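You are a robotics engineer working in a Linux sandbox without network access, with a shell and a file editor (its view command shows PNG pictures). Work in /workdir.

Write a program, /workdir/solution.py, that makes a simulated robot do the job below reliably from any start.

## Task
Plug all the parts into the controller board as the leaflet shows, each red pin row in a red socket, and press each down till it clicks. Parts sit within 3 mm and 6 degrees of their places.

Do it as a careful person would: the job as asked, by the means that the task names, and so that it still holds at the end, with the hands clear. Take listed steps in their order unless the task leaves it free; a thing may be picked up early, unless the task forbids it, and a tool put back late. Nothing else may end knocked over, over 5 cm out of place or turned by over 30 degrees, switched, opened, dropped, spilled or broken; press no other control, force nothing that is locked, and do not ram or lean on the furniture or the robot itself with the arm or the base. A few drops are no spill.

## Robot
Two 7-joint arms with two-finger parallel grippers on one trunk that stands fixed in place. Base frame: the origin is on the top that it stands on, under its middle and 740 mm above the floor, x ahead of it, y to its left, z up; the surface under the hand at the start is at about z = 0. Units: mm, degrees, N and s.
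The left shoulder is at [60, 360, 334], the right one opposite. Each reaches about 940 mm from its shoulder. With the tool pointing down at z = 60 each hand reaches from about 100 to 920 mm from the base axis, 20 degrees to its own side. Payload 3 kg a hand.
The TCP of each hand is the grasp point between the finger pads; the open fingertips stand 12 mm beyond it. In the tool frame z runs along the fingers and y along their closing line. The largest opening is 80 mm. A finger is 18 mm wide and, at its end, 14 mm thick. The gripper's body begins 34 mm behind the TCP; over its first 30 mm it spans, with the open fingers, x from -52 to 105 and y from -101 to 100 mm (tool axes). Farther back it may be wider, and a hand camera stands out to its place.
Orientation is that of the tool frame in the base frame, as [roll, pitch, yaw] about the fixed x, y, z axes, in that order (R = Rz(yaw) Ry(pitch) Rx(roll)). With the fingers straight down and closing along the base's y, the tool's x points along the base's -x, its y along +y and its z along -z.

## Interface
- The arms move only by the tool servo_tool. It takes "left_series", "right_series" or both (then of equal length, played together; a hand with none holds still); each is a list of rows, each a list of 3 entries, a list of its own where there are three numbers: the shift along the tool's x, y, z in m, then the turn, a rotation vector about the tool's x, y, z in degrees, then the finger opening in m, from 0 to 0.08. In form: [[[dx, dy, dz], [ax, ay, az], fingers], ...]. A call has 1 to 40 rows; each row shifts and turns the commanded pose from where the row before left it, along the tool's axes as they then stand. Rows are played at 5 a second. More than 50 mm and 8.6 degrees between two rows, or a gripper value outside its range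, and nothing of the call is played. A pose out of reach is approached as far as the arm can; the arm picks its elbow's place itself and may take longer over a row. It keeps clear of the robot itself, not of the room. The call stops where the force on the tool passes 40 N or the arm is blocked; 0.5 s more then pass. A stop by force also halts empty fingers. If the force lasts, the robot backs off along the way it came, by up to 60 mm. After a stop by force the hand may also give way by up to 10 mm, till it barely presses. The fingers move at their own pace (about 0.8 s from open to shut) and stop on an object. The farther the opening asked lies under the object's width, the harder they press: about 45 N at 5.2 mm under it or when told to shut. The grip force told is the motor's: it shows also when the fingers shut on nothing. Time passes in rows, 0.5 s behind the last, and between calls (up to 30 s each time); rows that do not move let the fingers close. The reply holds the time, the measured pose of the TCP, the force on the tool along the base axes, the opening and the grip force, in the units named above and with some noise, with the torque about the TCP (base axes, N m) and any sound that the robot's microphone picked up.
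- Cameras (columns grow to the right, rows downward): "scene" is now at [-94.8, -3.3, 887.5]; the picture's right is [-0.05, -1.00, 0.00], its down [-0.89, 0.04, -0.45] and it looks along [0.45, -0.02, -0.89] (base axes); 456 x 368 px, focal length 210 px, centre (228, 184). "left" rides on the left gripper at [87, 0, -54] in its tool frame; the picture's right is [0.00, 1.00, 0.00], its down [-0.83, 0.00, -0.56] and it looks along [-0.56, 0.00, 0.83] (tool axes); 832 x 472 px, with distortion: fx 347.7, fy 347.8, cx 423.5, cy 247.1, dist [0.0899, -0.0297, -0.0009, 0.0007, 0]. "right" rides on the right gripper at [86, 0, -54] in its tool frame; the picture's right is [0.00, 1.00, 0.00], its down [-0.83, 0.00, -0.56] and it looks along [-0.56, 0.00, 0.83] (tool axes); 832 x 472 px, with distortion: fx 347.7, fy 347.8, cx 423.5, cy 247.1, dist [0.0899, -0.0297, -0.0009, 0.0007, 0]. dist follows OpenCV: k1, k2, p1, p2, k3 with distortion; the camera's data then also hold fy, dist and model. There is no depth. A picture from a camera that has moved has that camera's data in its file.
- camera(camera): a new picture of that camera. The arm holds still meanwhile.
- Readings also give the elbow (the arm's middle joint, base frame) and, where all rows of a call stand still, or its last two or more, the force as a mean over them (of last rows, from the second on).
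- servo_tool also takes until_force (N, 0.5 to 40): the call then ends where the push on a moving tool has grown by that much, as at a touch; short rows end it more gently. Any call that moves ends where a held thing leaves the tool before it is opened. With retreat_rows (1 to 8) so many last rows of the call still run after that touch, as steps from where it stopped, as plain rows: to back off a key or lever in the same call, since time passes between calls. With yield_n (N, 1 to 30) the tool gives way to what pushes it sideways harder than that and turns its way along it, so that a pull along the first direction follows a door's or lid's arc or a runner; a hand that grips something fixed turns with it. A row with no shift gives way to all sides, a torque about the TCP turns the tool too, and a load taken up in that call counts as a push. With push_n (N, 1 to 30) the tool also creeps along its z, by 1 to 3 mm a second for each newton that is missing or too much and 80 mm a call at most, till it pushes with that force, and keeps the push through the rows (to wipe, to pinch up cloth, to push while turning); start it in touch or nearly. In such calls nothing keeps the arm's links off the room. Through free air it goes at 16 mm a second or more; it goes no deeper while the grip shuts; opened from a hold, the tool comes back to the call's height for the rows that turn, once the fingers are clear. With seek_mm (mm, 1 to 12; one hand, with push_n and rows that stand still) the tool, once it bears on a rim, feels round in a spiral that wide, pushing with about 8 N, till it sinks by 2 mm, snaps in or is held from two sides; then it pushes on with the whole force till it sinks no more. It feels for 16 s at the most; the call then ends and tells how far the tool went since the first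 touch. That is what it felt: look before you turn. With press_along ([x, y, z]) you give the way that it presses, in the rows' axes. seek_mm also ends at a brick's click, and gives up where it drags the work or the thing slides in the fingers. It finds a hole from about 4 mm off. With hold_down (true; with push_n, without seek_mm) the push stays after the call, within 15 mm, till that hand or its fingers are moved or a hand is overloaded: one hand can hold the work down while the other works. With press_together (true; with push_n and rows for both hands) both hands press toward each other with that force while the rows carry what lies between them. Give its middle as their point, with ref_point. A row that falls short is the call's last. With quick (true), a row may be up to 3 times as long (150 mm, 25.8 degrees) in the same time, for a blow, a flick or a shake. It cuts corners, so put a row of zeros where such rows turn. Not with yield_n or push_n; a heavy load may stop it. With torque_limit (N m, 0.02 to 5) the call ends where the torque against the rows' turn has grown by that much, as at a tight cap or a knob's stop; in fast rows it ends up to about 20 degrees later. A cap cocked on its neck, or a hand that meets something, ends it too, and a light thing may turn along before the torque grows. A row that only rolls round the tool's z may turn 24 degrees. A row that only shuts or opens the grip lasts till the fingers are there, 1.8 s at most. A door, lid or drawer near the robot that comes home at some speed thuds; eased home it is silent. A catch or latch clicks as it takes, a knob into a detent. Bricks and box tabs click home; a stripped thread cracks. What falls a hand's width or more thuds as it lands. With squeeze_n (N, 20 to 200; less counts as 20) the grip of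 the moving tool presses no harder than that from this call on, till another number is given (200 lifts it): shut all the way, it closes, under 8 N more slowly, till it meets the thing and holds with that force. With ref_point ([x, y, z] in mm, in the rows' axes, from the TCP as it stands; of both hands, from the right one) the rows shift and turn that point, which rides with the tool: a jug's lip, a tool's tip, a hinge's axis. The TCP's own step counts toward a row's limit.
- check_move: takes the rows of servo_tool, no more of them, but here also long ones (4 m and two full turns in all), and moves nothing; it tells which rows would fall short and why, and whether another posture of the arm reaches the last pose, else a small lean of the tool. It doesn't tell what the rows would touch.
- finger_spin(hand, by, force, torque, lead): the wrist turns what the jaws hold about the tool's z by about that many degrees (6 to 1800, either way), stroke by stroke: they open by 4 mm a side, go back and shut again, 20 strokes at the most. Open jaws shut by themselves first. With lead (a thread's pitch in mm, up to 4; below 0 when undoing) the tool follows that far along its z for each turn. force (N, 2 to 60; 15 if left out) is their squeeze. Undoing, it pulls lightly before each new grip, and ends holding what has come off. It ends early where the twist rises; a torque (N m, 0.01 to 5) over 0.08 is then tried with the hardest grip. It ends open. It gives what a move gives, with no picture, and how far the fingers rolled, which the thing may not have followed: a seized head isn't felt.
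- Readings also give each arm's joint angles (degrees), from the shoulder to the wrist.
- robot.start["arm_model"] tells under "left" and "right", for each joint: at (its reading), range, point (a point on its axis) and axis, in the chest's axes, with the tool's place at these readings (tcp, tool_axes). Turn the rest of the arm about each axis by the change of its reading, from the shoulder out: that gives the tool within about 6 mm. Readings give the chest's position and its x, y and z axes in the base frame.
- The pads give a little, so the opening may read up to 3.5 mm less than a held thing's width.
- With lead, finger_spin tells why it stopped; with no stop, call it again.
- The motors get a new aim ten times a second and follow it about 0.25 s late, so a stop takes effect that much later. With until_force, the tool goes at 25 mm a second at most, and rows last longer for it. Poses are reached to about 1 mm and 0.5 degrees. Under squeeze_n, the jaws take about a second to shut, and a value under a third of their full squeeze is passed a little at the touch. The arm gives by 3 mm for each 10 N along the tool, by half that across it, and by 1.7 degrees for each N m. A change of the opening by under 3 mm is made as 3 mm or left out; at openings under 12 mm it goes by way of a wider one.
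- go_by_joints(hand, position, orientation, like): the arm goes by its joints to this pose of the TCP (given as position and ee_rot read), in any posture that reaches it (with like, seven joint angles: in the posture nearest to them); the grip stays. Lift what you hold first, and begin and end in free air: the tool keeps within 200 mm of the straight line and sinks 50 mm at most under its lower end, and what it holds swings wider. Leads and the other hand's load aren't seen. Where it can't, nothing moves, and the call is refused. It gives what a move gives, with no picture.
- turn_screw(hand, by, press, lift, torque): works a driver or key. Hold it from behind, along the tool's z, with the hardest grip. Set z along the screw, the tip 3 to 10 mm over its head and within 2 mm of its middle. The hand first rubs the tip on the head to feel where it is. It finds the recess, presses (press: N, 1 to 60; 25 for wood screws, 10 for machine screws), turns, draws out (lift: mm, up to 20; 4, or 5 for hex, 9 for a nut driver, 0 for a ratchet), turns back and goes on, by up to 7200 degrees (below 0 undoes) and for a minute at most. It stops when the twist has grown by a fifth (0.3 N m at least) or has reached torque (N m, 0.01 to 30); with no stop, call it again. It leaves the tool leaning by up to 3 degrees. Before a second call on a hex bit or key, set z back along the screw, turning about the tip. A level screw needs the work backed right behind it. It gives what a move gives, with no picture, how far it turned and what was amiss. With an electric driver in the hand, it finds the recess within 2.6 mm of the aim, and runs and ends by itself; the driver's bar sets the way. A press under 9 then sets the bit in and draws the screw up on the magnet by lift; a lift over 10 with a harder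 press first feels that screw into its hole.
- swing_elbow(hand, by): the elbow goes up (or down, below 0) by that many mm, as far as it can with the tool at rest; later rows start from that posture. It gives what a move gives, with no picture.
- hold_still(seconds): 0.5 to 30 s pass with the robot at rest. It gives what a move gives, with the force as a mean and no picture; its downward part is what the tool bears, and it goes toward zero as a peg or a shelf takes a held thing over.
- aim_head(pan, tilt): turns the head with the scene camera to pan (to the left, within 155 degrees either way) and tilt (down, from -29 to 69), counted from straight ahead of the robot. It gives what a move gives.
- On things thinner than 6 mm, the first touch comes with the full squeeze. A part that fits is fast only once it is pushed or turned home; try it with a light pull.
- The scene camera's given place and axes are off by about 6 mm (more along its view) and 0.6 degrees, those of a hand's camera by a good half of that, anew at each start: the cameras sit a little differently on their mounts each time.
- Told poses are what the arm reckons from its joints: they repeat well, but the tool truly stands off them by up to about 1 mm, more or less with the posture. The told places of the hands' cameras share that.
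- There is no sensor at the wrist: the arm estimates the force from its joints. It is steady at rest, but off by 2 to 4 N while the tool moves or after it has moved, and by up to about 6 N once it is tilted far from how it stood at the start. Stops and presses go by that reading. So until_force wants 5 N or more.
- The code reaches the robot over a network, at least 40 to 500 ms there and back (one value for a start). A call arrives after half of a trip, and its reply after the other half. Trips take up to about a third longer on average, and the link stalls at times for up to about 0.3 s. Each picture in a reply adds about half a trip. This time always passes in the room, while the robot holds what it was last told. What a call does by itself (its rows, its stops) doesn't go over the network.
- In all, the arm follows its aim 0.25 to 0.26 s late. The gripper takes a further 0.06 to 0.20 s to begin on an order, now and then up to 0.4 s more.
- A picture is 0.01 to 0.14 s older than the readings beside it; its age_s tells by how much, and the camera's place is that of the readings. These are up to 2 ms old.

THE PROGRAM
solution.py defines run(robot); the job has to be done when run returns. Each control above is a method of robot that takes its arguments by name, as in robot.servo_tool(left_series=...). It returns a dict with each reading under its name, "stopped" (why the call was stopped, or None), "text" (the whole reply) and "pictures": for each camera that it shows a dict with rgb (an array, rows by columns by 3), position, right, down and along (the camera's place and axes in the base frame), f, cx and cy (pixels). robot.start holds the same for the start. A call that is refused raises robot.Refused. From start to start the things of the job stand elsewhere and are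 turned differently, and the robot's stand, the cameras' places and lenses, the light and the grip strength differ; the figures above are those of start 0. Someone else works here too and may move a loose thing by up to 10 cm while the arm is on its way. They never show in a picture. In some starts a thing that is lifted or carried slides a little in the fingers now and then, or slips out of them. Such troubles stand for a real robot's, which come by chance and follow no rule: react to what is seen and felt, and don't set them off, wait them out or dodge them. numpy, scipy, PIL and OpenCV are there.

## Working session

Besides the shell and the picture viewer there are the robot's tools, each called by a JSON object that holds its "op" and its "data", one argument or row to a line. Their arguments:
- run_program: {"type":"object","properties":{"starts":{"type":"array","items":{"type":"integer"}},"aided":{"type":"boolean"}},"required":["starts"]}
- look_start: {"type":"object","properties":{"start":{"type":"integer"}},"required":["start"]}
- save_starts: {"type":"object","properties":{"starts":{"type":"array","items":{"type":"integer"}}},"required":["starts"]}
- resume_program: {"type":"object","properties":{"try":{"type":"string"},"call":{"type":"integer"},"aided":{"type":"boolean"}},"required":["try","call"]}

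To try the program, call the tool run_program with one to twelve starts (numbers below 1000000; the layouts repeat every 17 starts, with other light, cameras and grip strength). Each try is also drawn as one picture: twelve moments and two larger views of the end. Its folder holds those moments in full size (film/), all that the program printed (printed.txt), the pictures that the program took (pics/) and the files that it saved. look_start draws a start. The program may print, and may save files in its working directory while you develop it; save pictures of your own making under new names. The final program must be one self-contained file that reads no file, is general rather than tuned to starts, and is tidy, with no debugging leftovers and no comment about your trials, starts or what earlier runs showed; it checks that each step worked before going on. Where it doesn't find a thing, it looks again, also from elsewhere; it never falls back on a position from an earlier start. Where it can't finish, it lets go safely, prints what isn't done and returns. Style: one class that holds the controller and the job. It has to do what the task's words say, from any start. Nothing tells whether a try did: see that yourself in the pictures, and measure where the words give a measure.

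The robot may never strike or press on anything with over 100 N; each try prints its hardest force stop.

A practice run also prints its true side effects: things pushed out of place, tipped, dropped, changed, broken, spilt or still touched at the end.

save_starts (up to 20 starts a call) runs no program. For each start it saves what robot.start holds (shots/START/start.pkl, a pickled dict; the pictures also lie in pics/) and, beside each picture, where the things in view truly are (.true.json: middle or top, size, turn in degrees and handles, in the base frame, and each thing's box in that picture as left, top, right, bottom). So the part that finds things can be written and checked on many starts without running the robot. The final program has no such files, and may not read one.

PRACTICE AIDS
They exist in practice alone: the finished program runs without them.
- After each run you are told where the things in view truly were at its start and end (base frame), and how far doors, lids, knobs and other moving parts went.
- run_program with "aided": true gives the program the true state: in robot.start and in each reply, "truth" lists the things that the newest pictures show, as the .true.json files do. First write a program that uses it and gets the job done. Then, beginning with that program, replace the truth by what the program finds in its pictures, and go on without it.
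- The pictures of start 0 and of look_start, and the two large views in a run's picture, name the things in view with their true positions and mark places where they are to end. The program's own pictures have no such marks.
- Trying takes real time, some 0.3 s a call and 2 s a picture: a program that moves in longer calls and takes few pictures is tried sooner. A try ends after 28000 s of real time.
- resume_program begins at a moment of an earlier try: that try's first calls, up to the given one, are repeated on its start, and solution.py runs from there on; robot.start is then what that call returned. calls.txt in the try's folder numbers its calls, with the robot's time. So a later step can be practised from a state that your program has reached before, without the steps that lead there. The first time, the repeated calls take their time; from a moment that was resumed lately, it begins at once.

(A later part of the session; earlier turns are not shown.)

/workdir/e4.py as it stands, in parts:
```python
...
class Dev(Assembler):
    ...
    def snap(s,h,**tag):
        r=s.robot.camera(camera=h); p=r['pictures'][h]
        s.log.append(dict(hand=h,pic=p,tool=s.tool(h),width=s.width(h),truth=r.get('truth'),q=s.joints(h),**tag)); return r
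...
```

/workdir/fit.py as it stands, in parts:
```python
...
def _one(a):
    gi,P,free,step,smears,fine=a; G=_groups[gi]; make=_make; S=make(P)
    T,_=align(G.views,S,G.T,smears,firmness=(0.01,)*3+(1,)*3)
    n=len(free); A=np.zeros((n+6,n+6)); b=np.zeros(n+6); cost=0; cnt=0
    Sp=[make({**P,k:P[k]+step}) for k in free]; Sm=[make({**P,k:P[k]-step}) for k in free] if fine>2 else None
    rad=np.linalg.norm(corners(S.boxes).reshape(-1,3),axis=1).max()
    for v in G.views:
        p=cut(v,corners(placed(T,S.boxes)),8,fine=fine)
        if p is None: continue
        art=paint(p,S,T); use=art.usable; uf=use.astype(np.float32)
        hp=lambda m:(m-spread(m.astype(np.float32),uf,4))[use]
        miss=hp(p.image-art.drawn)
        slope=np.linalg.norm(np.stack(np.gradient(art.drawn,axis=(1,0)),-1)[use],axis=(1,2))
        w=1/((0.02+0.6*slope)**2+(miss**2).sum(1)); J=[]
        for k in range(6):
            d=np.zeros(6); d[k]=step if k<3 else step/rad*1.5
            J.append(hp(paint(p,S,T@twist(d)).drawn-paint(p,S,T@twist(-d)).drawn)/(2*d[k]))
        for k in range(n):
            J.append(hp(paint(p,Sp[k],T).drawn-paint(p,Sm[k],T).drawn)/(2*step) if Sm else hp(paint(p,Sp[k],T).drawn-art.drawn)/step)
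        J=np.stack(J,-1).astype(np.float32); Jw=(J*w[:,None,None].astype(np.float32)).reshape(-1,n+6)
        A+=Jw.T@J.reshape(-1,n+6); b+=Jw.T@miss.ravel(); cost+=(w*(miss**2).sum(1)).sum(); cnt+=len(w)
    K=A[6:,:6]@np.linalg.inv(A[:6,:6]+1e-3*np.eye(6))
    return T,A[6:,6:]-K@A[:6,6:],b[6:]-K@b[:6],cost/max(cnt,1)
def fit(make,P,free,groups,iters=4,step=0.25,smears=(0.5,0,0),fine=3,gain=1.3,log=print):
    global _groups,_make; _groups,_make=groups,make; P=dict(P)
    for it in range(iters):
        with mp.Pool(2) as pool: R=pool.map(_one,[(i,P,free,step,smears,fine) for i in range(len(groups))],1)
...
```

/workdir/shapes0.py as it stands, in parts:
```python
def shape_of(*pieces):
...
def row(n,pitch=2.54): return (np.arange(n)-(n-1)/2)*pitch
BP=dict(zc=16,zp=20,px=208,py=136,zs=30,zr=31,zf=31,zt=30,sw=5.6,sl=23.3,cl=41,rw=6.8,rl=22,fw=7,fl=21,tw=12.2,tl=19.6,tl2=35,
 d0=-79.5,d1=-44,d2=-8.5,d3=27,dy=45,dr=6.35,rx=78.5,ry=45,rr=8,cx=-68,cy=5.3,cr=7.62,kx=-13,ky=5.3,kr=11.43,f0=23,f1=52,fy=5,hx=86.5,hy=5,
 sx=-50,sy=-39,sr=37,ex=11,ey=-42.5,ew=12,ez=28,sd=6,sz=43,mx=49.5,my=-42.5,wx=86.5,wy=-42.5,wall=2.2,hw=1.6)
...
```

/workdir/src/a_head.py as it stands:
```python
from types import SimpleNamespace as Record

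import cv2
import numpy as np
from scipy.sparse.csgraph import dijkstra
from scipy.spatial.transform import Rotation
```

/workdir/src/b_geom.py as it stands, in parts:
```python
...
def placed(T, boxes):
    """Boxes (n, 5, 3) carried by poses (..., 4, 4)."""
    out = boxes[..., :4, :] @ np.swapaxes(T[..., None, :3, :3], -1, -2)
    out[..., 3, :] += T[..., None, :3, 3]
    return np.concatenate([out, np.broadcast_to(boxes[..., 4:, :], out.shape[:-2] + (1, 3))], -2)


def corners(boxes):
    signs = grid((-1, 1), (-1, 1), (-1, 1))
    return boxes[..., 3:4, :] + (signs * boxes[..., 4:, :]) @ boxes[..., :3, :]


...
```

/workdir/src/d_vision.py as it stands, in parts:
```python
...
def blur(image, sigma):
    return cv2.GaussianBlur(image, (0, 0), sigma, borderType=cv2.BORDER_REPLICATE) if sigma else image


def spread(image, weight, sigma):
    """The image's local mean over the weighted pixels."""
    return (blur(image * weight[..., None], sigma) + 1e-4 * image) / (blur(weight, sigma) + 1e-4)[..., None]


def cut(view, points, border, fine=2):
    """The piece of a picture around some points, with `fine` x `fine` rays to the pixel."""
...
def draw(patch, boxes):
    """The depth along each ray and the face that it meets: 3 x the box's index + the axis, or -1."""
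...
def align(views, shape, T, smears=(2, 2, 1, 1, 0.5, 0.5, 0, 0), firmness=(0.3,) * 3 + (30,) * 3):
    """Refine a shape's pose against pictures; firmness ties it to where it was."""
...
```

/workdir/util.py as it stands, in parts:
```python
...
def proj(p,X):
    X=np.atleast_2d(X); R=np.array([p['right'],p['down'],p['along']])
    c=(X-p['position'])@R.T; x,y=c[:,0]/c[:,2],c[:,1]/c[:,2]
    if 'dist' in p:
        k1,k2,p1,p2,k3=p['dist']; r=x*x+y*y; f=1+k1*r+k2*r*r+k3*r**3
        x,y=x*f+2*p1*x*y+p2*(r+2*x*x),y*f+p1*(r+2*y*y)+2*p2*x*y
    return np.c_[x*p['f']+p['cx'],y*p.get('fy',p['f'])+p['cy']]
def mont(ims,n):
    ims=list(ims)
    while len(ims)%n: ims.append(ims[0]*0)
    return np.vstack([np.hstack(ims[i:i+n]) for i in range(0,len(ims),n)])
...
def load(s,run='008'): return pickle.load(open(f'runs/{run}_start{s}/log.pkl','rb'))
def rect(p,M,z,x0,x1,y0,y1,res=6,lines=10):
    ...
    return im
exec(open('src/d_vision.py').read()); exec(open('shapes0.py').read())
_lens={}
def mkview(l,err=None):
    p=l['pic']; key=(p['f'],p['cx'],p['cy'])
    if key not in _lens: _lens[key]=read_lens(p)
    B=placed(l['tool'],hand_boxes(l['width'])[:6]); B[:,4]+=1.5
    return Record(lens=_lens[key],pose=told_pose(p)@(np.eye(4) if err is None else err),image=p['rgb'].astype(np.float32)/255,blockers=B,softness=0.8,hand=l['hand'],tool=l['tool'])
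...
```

View /workdir/pics/m1.png

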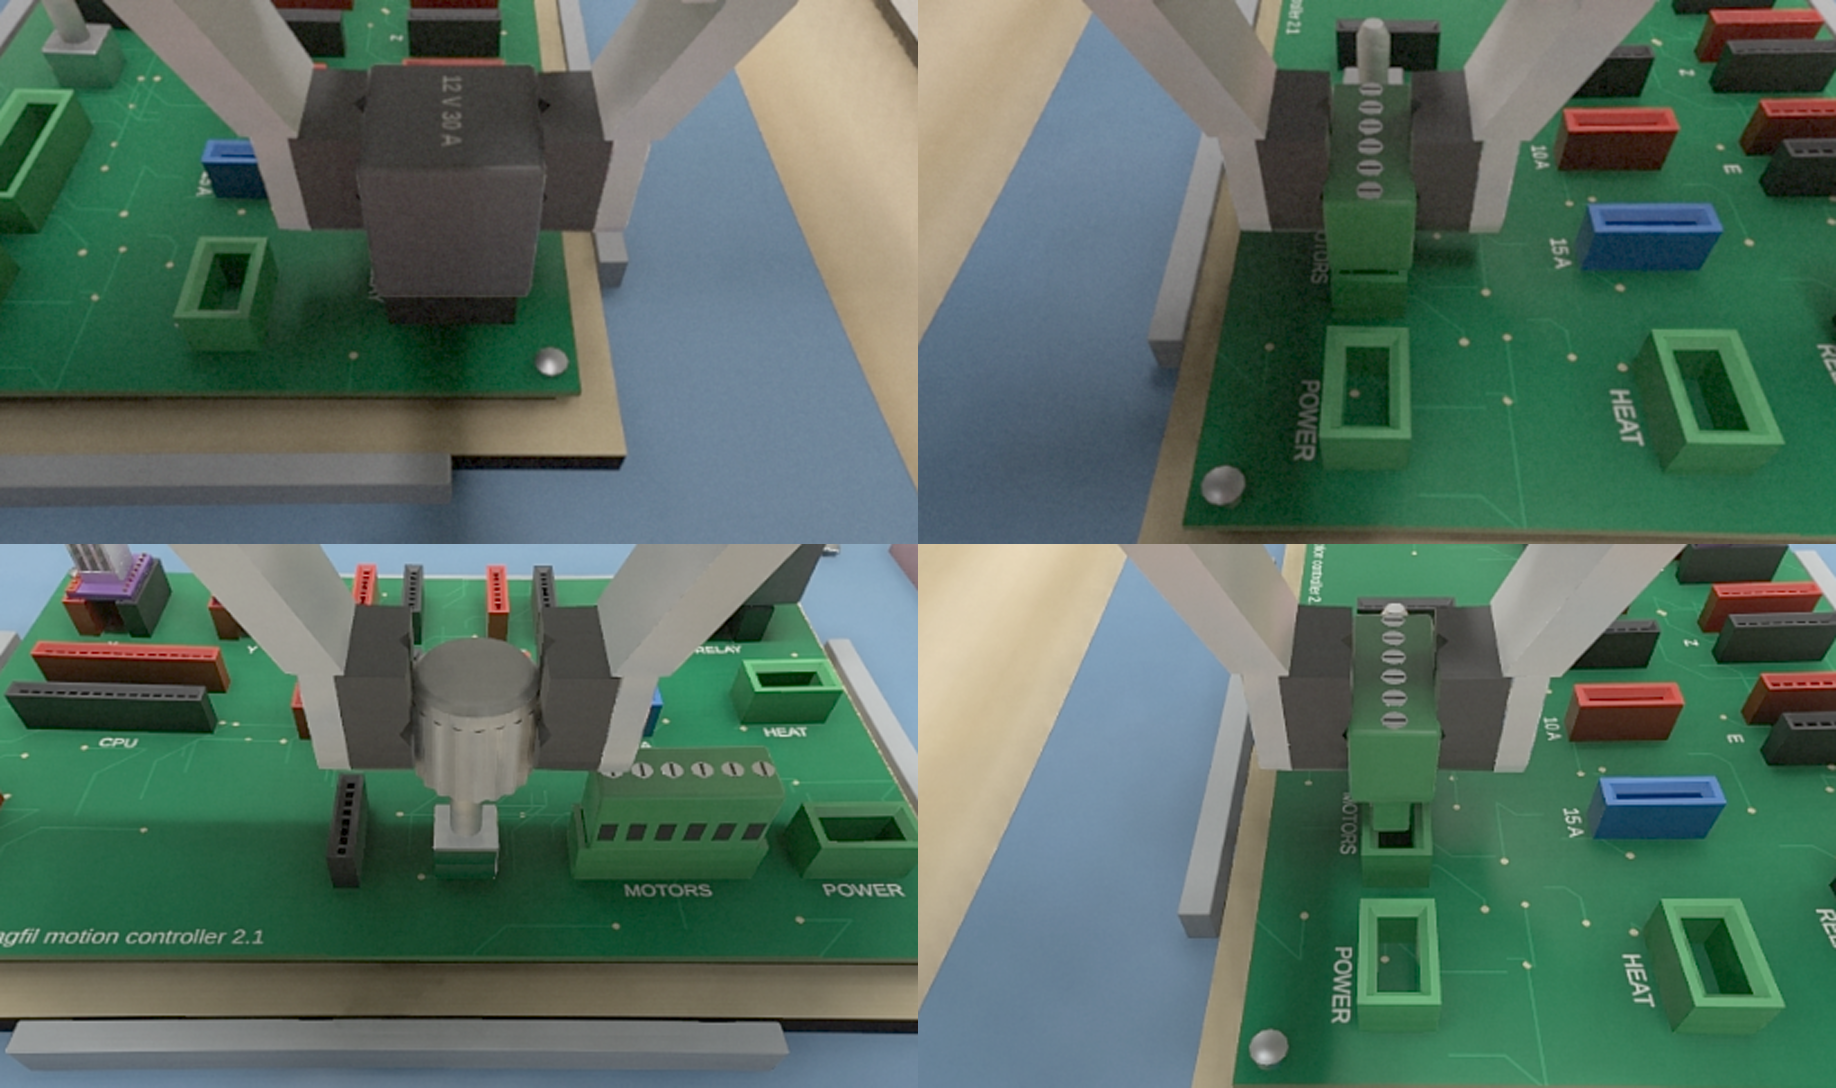

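```bash
cd /workdir; python3 - <<'E'
s=open('fit.py').read()
old=s[s.index("        for k in range(n):"):s.index("        J=np.stack(J,-1)")]
new='''        for k in range(n):
            ch=np.abs(Sp[k].boxes-Sm[k].boxes).max((1,2))>1e-9; d=np.zeros_like(art.drawn,np.float32)
            q=cut(v,corners(placed(T,Sp[k].boxes[ch])),8,fine=fine) if ch.any() else None
            if q is not None:
                f=lambda S_:blur(cv2.resize(np.where((lambda df:(df[1]>=0)&(df[0]<q.hidden))(DF:=draw(q,placed(T,S_.boxes)))[...,None],art.colours[np.minimum(S_.group[DF[1]//3]*3+DF[1]%3+1,len(art.colours)-1)],bg).astype(np.float32),q.image.shape[1::-1],interpolation=cv2.INTER_AREA),v.softness)
                bg=cv2.resize(back[q.window],None,fx=fine,fy=fine,interpolation=cv2.INTER_NEAREST)
                full=np.zeros_like(v.image); full[q.window]=f(Sp[k])-f(Sm[k]); d=full[p.window]
            J.append((d if np.abs(d).max()==0 else d-spread(d,uf,4))[use]/(2*step))
'''
s=s.replace(old,new).replace("for k in free] if fine>2 else None","for k in free]")
s=s.replace("        hp=lambda m","        back=v.image.copy(); back[p.window]=spread(p.image,(blur(art.cover,1.0)<0.1).astype(np.float32),2.0)\n        hp=lambda m")
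open('fit.py','w').write(s)
s=open('shapes0.py').read()
s=s[:s.index('BP=')]+'''BP=dict(zc=13,zp=21,px=207,py=135,pox=0,poy=0,zs=31,zr=31,zf=31,zt=31,sw=5.3,sl=23.2,cl=41.2,rw=6.8,rl=22,fw=7.2,fl=21,tw=12.2,tl=19.4,tl2=34.7,
 d0=-79.8,d1=-44.3,d2=-8.7,d3=26.8,dy=45,dr=6.4,rx=78.2,ry=45,rr=8.2,cx=-68,cy=5.3,cr=7.7,kx=-13,ky=5.3,kr=11.5,f0=23.4,f1=51.8,fy=5,hx=86,hy=5,
 sx=-49.6,sy=-39.3,sr=37.4,ex=11.2,ey=-42.4,ew=11.8,ez=30,sd=5.8,sz=43,mx=49.6,my=-42.5,wx=86,wy=-42.5,wall=2.3,hw=1.6,qw=1.8,ql=16,uw=2,ul=17,bx=98,by=62,bd=6)
def board(P):
    p=Record(**P); L=[('tan',(220,148),0,0,10,p.zc),('pcb',(p.px,p.py),p.pox,p.poy,p.zp-1.6,p.zp)]
    def strip(m,x,y,w,l,z,n=0,slot=None):
        L.append((m,(w,l),x,y,p.zp,z))
        if n and w<l: L.append(('black',(p.hw,p.hw),x,y+row(n),z-1,z+.02))
        elif n: L.append(('black',(p.hw,p.hw),x+row(n),y,z-1,z+.02))
        else: L.append(('black',slot,x,y,z-1,z+.02))
    for x,y,r in [(d,p.dy,p.dr) for d in (p.d0,p.d1,p.d2,p.d3)]+[(p.kx,p.ky,p.kr),(p.sx,p.sy,p.sr)]:
        strip('red',x-r,y,p.sw,p.sl,p.zs,8); strip('black',x+r,y,p.sw,p.sl,p.zs,8)
    strip('red',p.cx,p.cy+p.cr,p.cl,p.sw,p.zs,15); strip('black',p.cx,p.cy-p.cr,p.cl,p.sw,p.zs,15)
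    for s in (-1,1): strip('black',p.rx+s*p.rr,p.ry,p.rw,p.rl,p.zr,slot=(p.uw,p.ul))
    strip('red',p.f0,p.fy,p.fw,p.fl,p.zf,slot=(p.qw,p.ql)); strip('blue',p.f1,p.fy,p.fw,p.fl,p.zf,slot=(p.qw,p.ql))
    for x,y,l in ((p.hx,p.hy,p.tl),(p.wx,p.wy,p.tl),(p.mx,p.my,p.tl2)):
        L.append(('green',(l,p.tw),x,y,p.zp,p.zt)); L.append(('pcb',(l-2*p.wall,p.tw-2*p.wall),x,y,p.zt-1,p.zt+.02))
    L.append(('metal',(p.ew,p.ew),p.ex,p.ey,p.zp,p.ez)); L.append(('metal',p.sd,p.ex,p.ey,p.ez,p.sz))
    return shape_of(*L)
'''
open('shapes0.py','w').write(s)
E
cat > fb.py <<'E'
from fit import *
cv2.setNumThreads(1)
groups=[]
for s,ks in ((12,(0,1,4)),(1,(2,3,4)),(8,(0,4)),(14,(1,3)),(9,(1,5)),(4,(0,4)),(13,(1,4))):
    D=load(s); B=[l for l in D['log'] if l['kind']=='board']
    for k in ks:
        if k>=len(B): continue
        v=mkview(B[k]); T,_=align([v],board(BP),D['mat'],(4,4,3,3,2,2,1,1)); groups.append(Record(views=[v],T=T))
free=[k for k in BP if k not in('zc','bx','by','bd')]
P=BP
for r in range(8):
    P=fit(board,P,free,groups,1,step=0.3,fine=2,gain=1.6,log=lambda *a:print(*a,flush=True))
    pickle.dump(P,open('bp.pkl','wb'))
E
OMP_NUM_THREADS=1 OPENBLAS_NUM_THREADS=1 nohup python3 fb.py > fb.log 2>&1 &
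python3 - <<'E'
from util import *
ims=[]
for s in (0,13,16):
    L=pickle.load(open(f'runs/006_start{s}/log.pkl','rb'))
    for i,l in enumerate(L):
        t=l.get('target')
        if not t or 'pictures' not in l: continue
        for h,p in l['pictures'].items():
            if h=='scene': continue
            c=np.array(t['centre'],float); d=np.linalg.norm(c-p['position']); u,v=proj(p,c)[0]
            r=int(max(t['size'])*0.85*348/d)+5
            im=cv2.getRectSubPix(p['rgb'],(2*r,2*r),(float(u),float(v)))
            im=cv2.resize(im,(230,230),interpolation=cv2.INTER_CUBIC)[::-1,::-1,::-1].copy(); im=(255*(im/255.)**.75).astype(np.uint8)
            cv2.putText(im,f'{s}.{i}',(2,12),0,.45,(0,255,255)); ims.append((t['name'],im))
ims.sort(key=lambda a:a[0]); print(len(ims))
cv2.imwrite('pics/m1.png',mont([a[1] for a in ims],8))
E
```

```text
96
```

View /workdir/pics/m1.png

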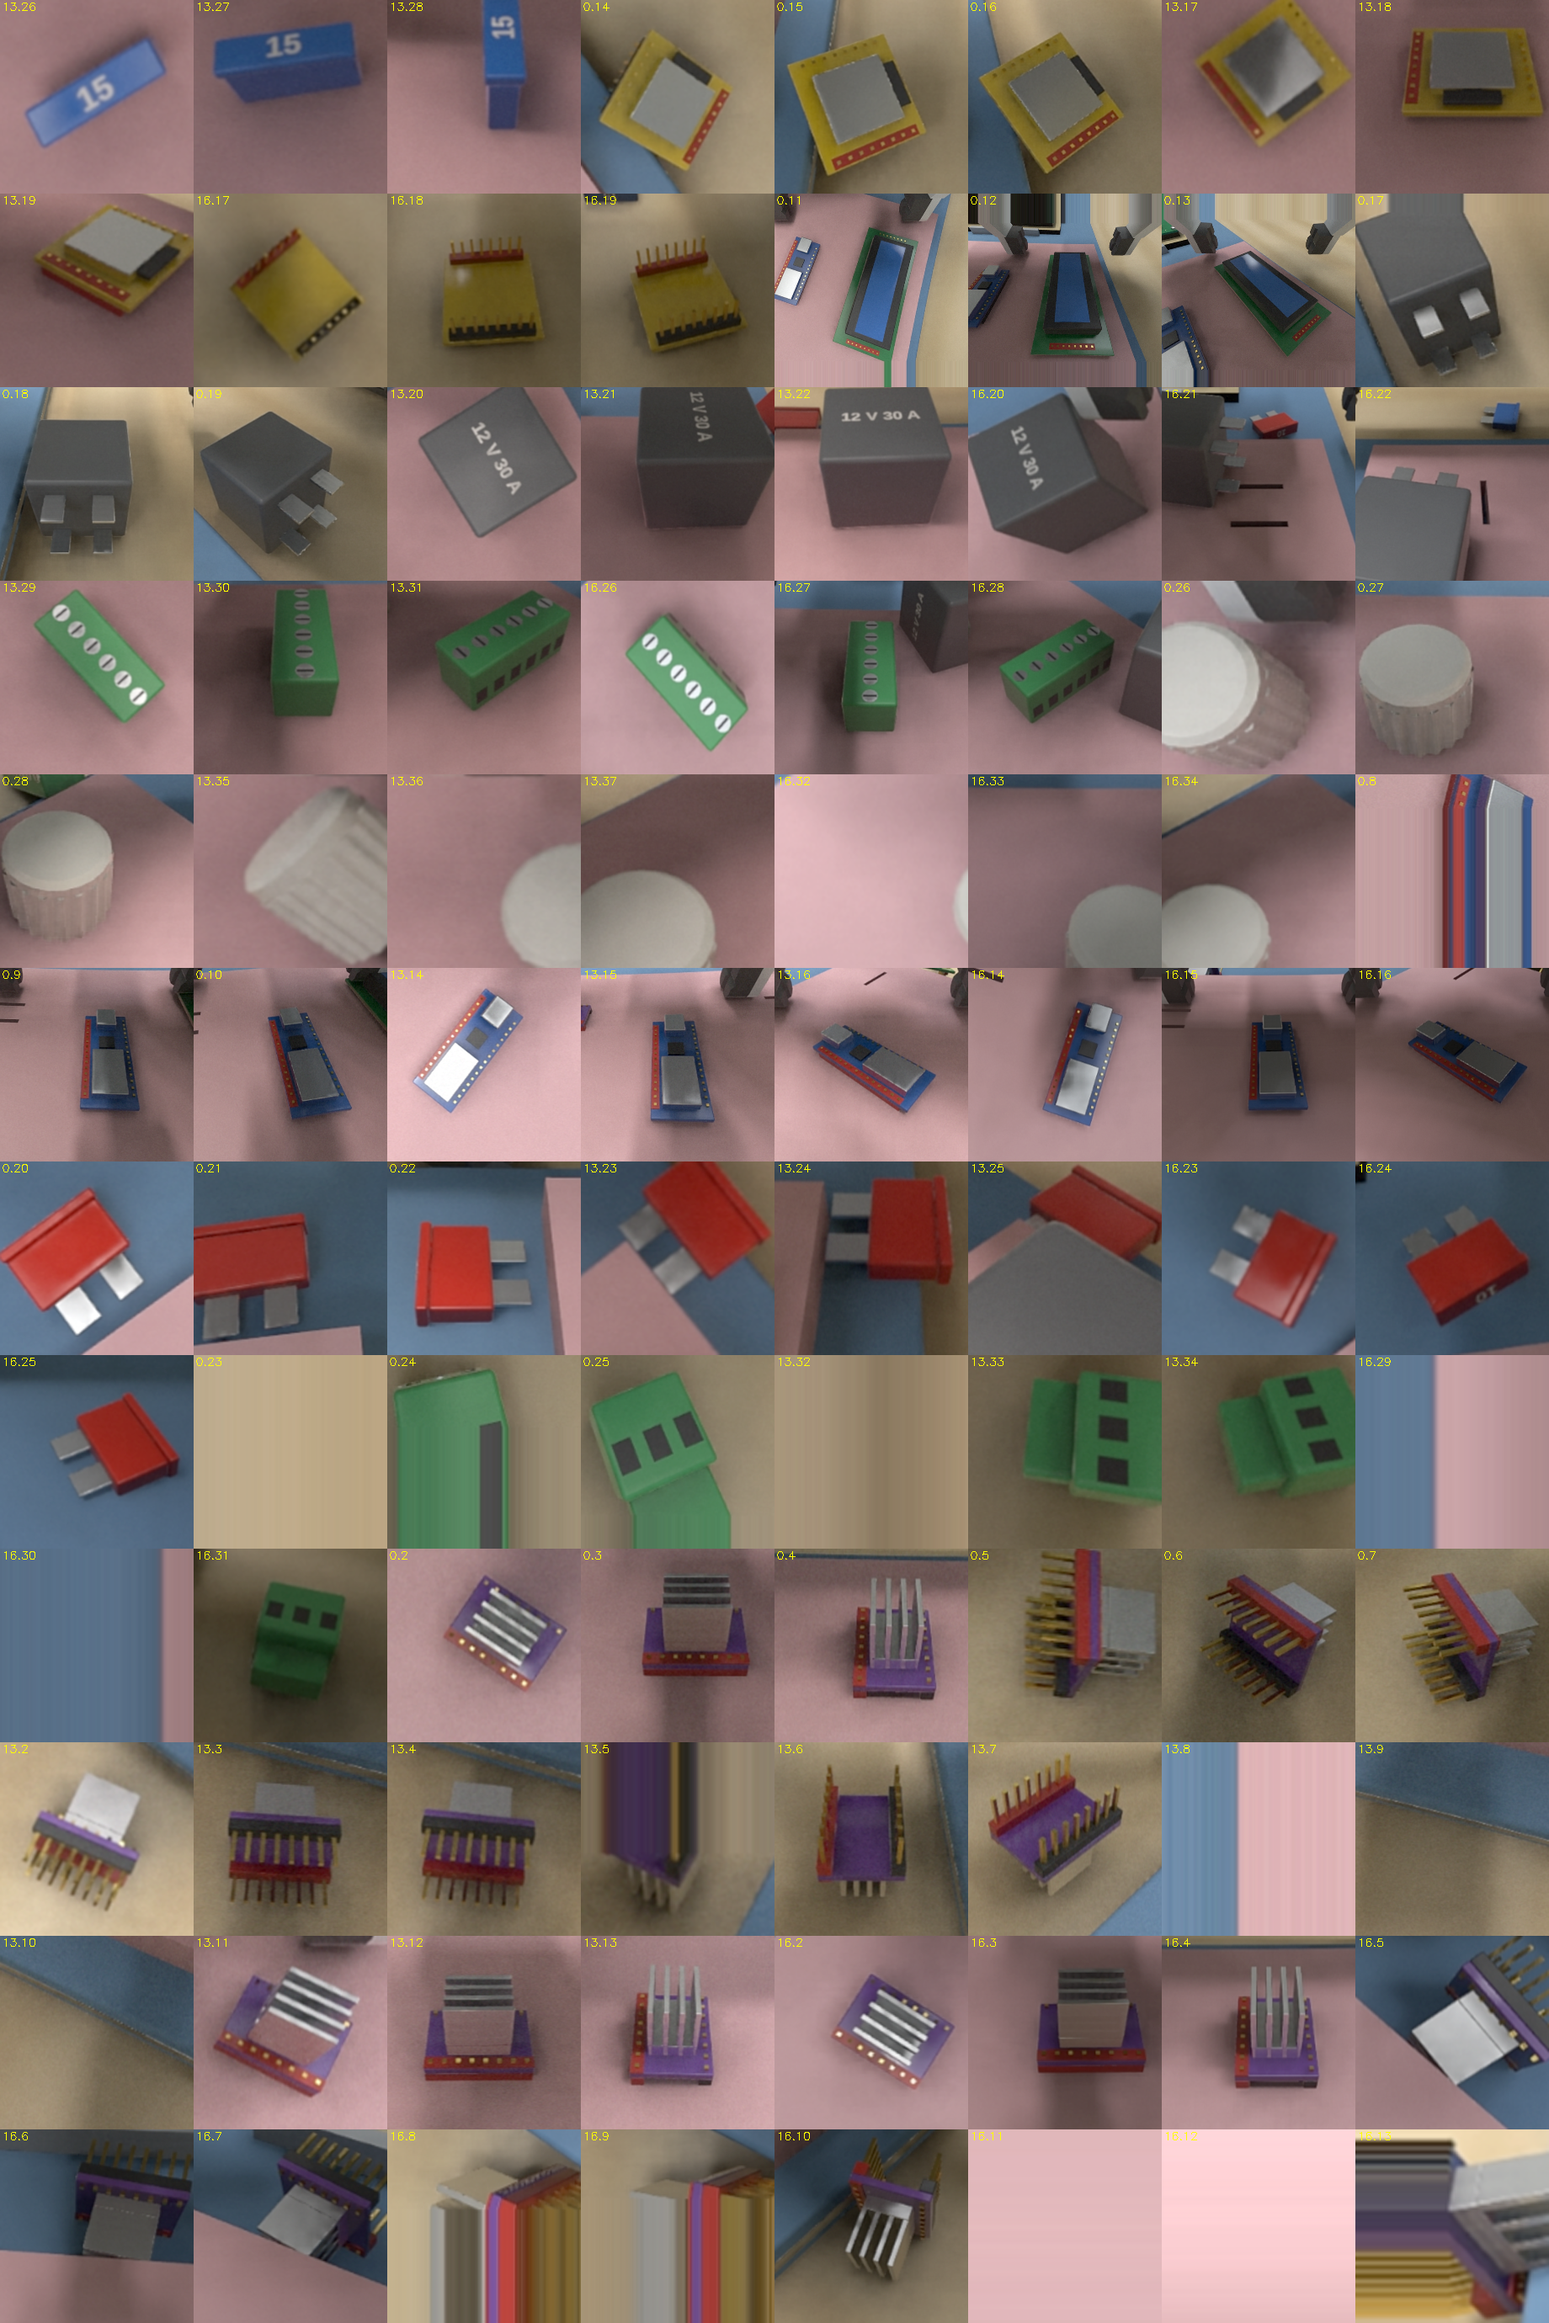

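```bash
cd /workdir; cat fb.log | tail -2; cat >> shapes0.py <<'E'
def headers(xr,xb,yr,yb,n,along,p):
    size=(2.5,n*2.54) if along=='y' else (n*2.54,2.5); L=[]
    for m,x,y in (('red',xr,yr),('black',xb,yb)):
        xs,ys=(x,y+row(n)) if along=='y' else (x+row(n),y)
        L+=[(m,size,x,y,0,p.hz),('gold',(p.pw,p.pw),xs,ys,-p.pl,0)]
    L.append(('red',(p.rw,n*2.54) if along=='y' else (n*2.54,p.rw),xr,yr,p.bz-.5,p.bz+p.rh))
    for x,y in ((xr,yr),(xb,yb)):
        xs,ys=(x,y+row(n)) if along=='y' else (x+row(n),y)
        L.append(('gold',(.8,.8),xs,ys,p.bz-.5,p.bz+.5))
    return L
HD=dict(hz=2.5,bz=4.1,pw=.64,pl=6,rw=2.4,rh=.2)
def driver(P):
    p=Record(**P)
    return shape_of(('purple',(p.w,p.l),0,0,p.hz,p.bz),*headers(-p.r,p.r,0,0,8,'y',p),('metal',(p.sw,p.sl),0,p.sy,p.bz,p.sb),('metal',(p.ft,p.sl),row(4,(p.sw-p.ft)/3),p.sy,p.sb,p.top))
def processor(P):
    p=Record(**P)
    return shape_of(('navy',(p.w,p.l),0,0,p.hz,p.bz),*headers(0,0,p.r,-p.r,15,'x',p),('metal',(p.aw,p.al),p.ax,0,p.bz,p.az),('black',(p.cw,p.cw),p.cx,0,p.bz,p.cz),('metal',(p.uw,p.ul),p.ux,0,p.bz,p.uz))
def card(P):
    p=Record(**P)
    return shape_of(('yellow',(p.w,p.l),0,0,p.hz,p.bz),*headers(-p.r,p.r,0,0,8,'y',p),('metal',(p.aw,p.al),0,p.ay,p.bz,p.az),('black',(p.cw,p.cl),0,p.cy,p.bz+.3,p.cz))
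def display(P):
    p=Record(**P)
    return shape_of(('pcb',(p.w,p.l),0,0,p.hz,p.bz),*headers(-p.r,p.r,0,0,8,'y',p),('black',(p.aw,p.al),0,0,p.bz,p.az),('blue',(p.cw,p.cl),0,0,p.az-1,p.az+.05))
def relay(P):
    p=Record(**P)
    return shape_of(('slate',(p.w,p.l),0,0,0,p.top),('metal',(p.bt,p.bw),row(2,2*p.r),row(2,2*p.by),-p.pl,0),('metal',(p.tw,p.th),0,0,p.top-1,p.top+.02))
def fuse(P,m='red'):
    p=Record(**P)
    return shape_of((m,(p.w,p.l),0,0,0,p.fz),(m,(p.fw,p.fl),0,0,p.fz,p.top),('metal',(p.bt,p.bw),0,row(2,2*p.by),-p.pl,0))
def plug(P,n=3):
    p=Record(**P); l=n*p.pitch+p.e
    return shape_of(('green',(l,p.l),0,0,0,p.top),('green',(l-p.te,p.tw),0,p.ty,-p.pl,0),('black',(p.hw,1),row(n,p.pitch),.48-p.l/2,p.h0,p.h1),('metal',(p.sd,p.sd),row(n,p.pitch),p.sy,p.top-1,p.top+.3))
def knob(P):
    p=Record(**P)
    return shape_of(('white',p.d,0,0,0,p.top))
PP={'driver':dict(HD,w=15.2,l=20.3,r=6.35,sw=9,sl=12,sy=0,sb=7.1,ft=1,top=16.1),
 'processor':dict(HD,w=44,l=18,r=7.62,aw=17,al=11,ax=-10,az=7,cw=6,cx=4.5,cz=5.1,uw=8,ul=8,ux=18,uz=7.5),
 'card':dict(HD,w=26,l=24,r=11.43,aw=16,al=15,ay=0,az=6.2,cw=11,cl=5,cy=-8.5,cz=5.5),
 'display':dict(HD,w=80,l=36,r=37.3,aw=68,al=26,az=11.3,cw=62,cl=16),
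 'relay':dict(w=26,l=26,top=25,bt=.8,bw=6,r=8,by=6,pl=7,tw=17,th=2.4),
 'fuse':dict(w=4.6,l=18.4,fw=5.6,fl=19.4,fz=10.5,top=12.5,bt=.7,bw=5.2,by=4.6,pl=6.5),
 'plug':dict(pitch=5,e=0,l=13,top=13,te=2,tw=6,ty=0,pl=7,hw=3,h0=3,h1=7,sd=3.2,sy=0),
 'knob':dict(d=19.3,top=16)}
import os
if os.path.exists('pp.pkl'): PP.update(pickle.load(open('pp.pkl','rb')))
MAKE={'stepper driver':('driver',driver),'processor module':('processor',processor),'card reader':('card',card),'display module':('display',display),'heater relay':('relay',relay),
 'red fuse':('fuse',fuse),'blue fuse':('fuse',lambda P:fuse(P,'blue')),'short terminal plug':('plug',plug),'long terminal plug':('plug',lambda P:plug(P,6)),'menu knob':('knob',knob)}
E
python3 - <<'E'
from util import *
D=load(12,'009'); l=D['log'][2]; l2=D['log'][0]
D2=load(8); B=[l for l in D2['log'] if l['kind']=='board']
a=rect(B[0]['pic'],D2['mat'],14,-180,180,-135,135,res=2.6,lines=20)
b=rect(B[3]['pic'],D2['mat'],14,-180,180,-135,135,res=2.6,lines=20)
c=rect(l['pic'],D['mat'],10,0,360,-135,135,res=2.6,lines=20)
d=rect(l2['pic'],D['mat'],10,-360,0,-135,135,res=2.6,lines=20)
cv2.imwrite('pics/m1.png',mont([a,b,d,c],2))
E
```

```text
0 0.4368 max step 0.67
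zp=21.96(0.01) px=206.35(0.01) py=133.21(0.01) pox=0.53(0.00) poy=0.39(0.00) zs=30.5(0.01) zr=30.0(0.02) zf=30.52(0.02) zt=30.21(0.02) sw=5.46(0.00) sl=23.17(0.01) cl=41.33(0.03) rw=6.79(0.01) rl=22.15(0.03) fw=7.63(0.01) fl=21.02(0.02) tw=12.34(0.01) tl=19.42(0.01) tl2=34.82(0.02) d0=-80.09(0.01) d1=-44.58(0.01) d2=-9.14(0.01) d3=26.28(0.01) dy=45.03(0.01) dr=6.35(0.00) rx=77.65(0.01) ry=45.21(0.01) rr=8.08(0.01) cx=-67.8(0.01) cy=5.61(0.01) cr=7.77(0.00) kx=-13.17(0.01) ky=5.6(0.01) kr=11.52(0.01) f0=23.29(0.01) f1=51.48(0.01) fy=5.45(0.01) hx=85.69(0.01) hy=5.37(0.01) sx=-49.63(0.01) sy=-38.92(0.01) sr=37.46(0.01) ex=11.09(0.01) ey=-41.93(0.01) ew=11.87(0.01) ez=30.07(0.02) sd=5.58(0.02) sz=42.28(0.05) mx=49.4(0.01) my=-41.99(0.01) wx=85.67(0.01) wy=-42.01(0.01) wall=2.26(0.01) hw=1.75(0.01) qw=2.38(0.02) ql=16.14(0.06) uw=3.19(0.02) ul=18.75(0.05)
```

View /workdir/pics/m1.png

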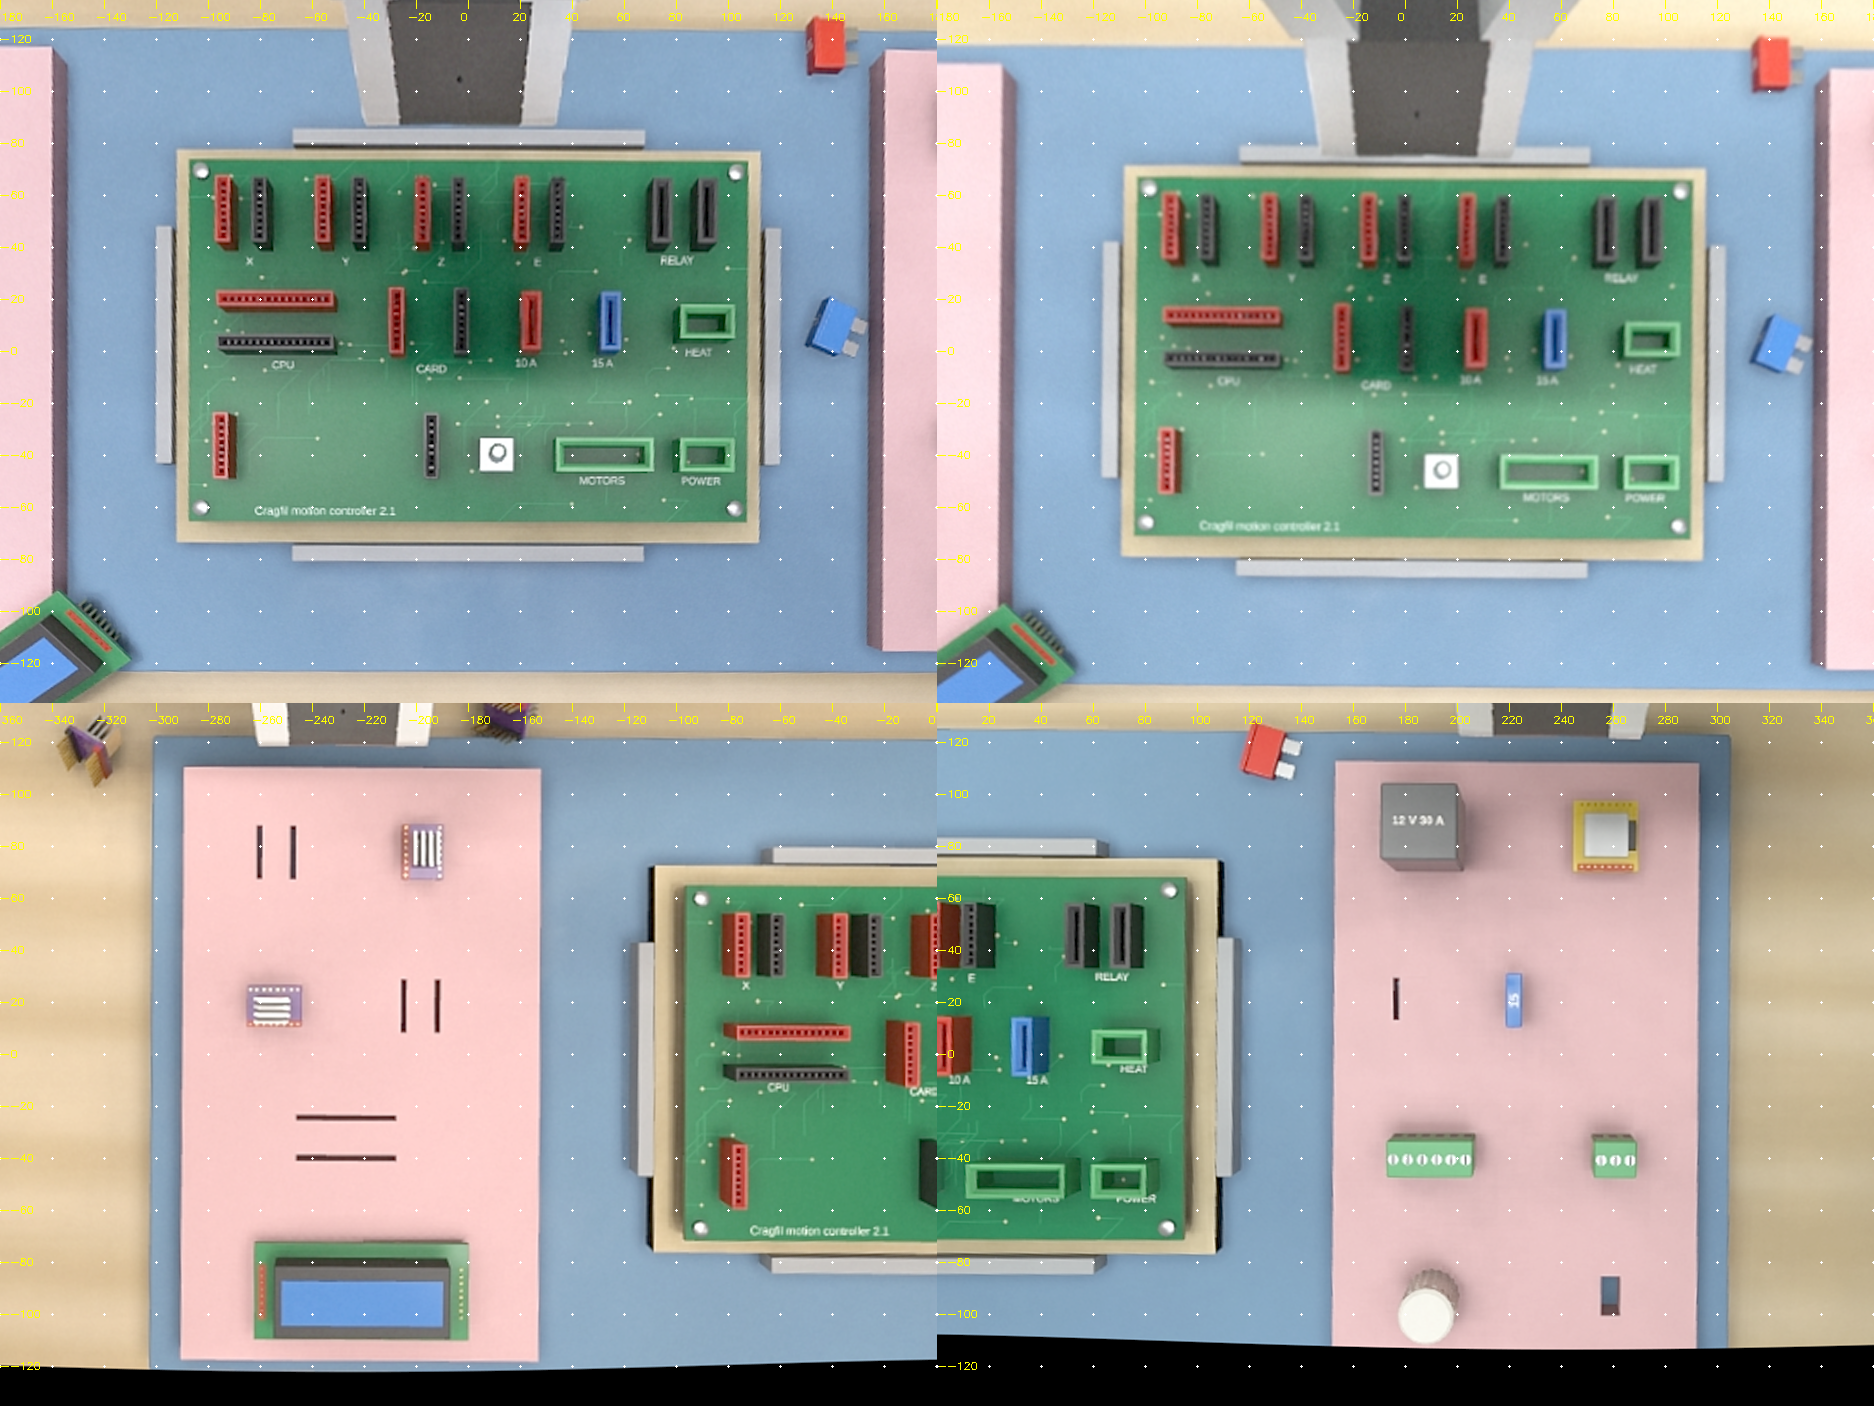

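```bash
cd /workdir; sed 's/([0-9.]*)//g' fb.log | awk 'NR%2==1{print} END{print}'; python3 - <<'E'
from util import *
D=load(12); l=D['log'][4]; S=D['start']; E=load(12,'009')
def ov(p,tool,w,box_,z):
    im=p['rgb'][box_[0]:box_[1],box_[2]:box_[3]][...,::-1]; im=(255*(im/255.)**.6).astype(np.uint8)
    im=cv2.resize(im,None,fx=z,fy=z,interpolation=cv2.INTER_CUBIC)
    return im[::-1,::-1]
a=ov(l['pic'],0,0,(270,470,330,530),3.5); b=ov(S['pictures']['left'],0,0,(270,470,480,680),3.5)
c=ov(E['log'][16]['pic'],0,0,(270,470,400,560),3.5)
cv2.imwrite('pics/m1.png',np.hstack([a,b,c]))
E
```

```text
0 0.4656 max step 0.8
0 0.4468 max step 0.67
0 0.4368 max step 0.67
0 0.4321 max step 0.5
0 0.4289 max step 0.39
0 0.4266 max step 0.27
0 0.4251 max step 0.25
0 0.4242 max step 0.22
zp=21.03 px=205.75 py=132.86 pox=0.9 poy=0.52 zs=29.22 zr=29.09 zf=29.42 zt=28.95 sw=5.47 sl=23.23 cl=41.2 rw=6.82 rl=22.98 fw=7.55 fl=21.01 tw=12.35 tl=19.48 tl2=34.99 d0=-79.89 d1=-44.58 d2=-9.31 d3=26.04 dy=45.09 dr=6.35 rx=77.5 ry=45.03 rr=8.08 cx=-67.68 cy=5.76 cr=7.76 kx=-13.24 ky=5.79 kr=11.51 f0=23.1 f1=51.33 fy=5.67 hx=85.68 hy=5.69 sx=-49.55 sy=-38.65 sr=37.36 ex=10.89 ey=-41.65 ew=11.84 ez=28.91 sd=5.54 sz=41.04 mx=49.35 my=-41.74 wx=85.72 wy=-41.75 wall=2.28 hw=1.99 qw=2.76 ql=16.37 uw=3.45 ul=20.02
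```

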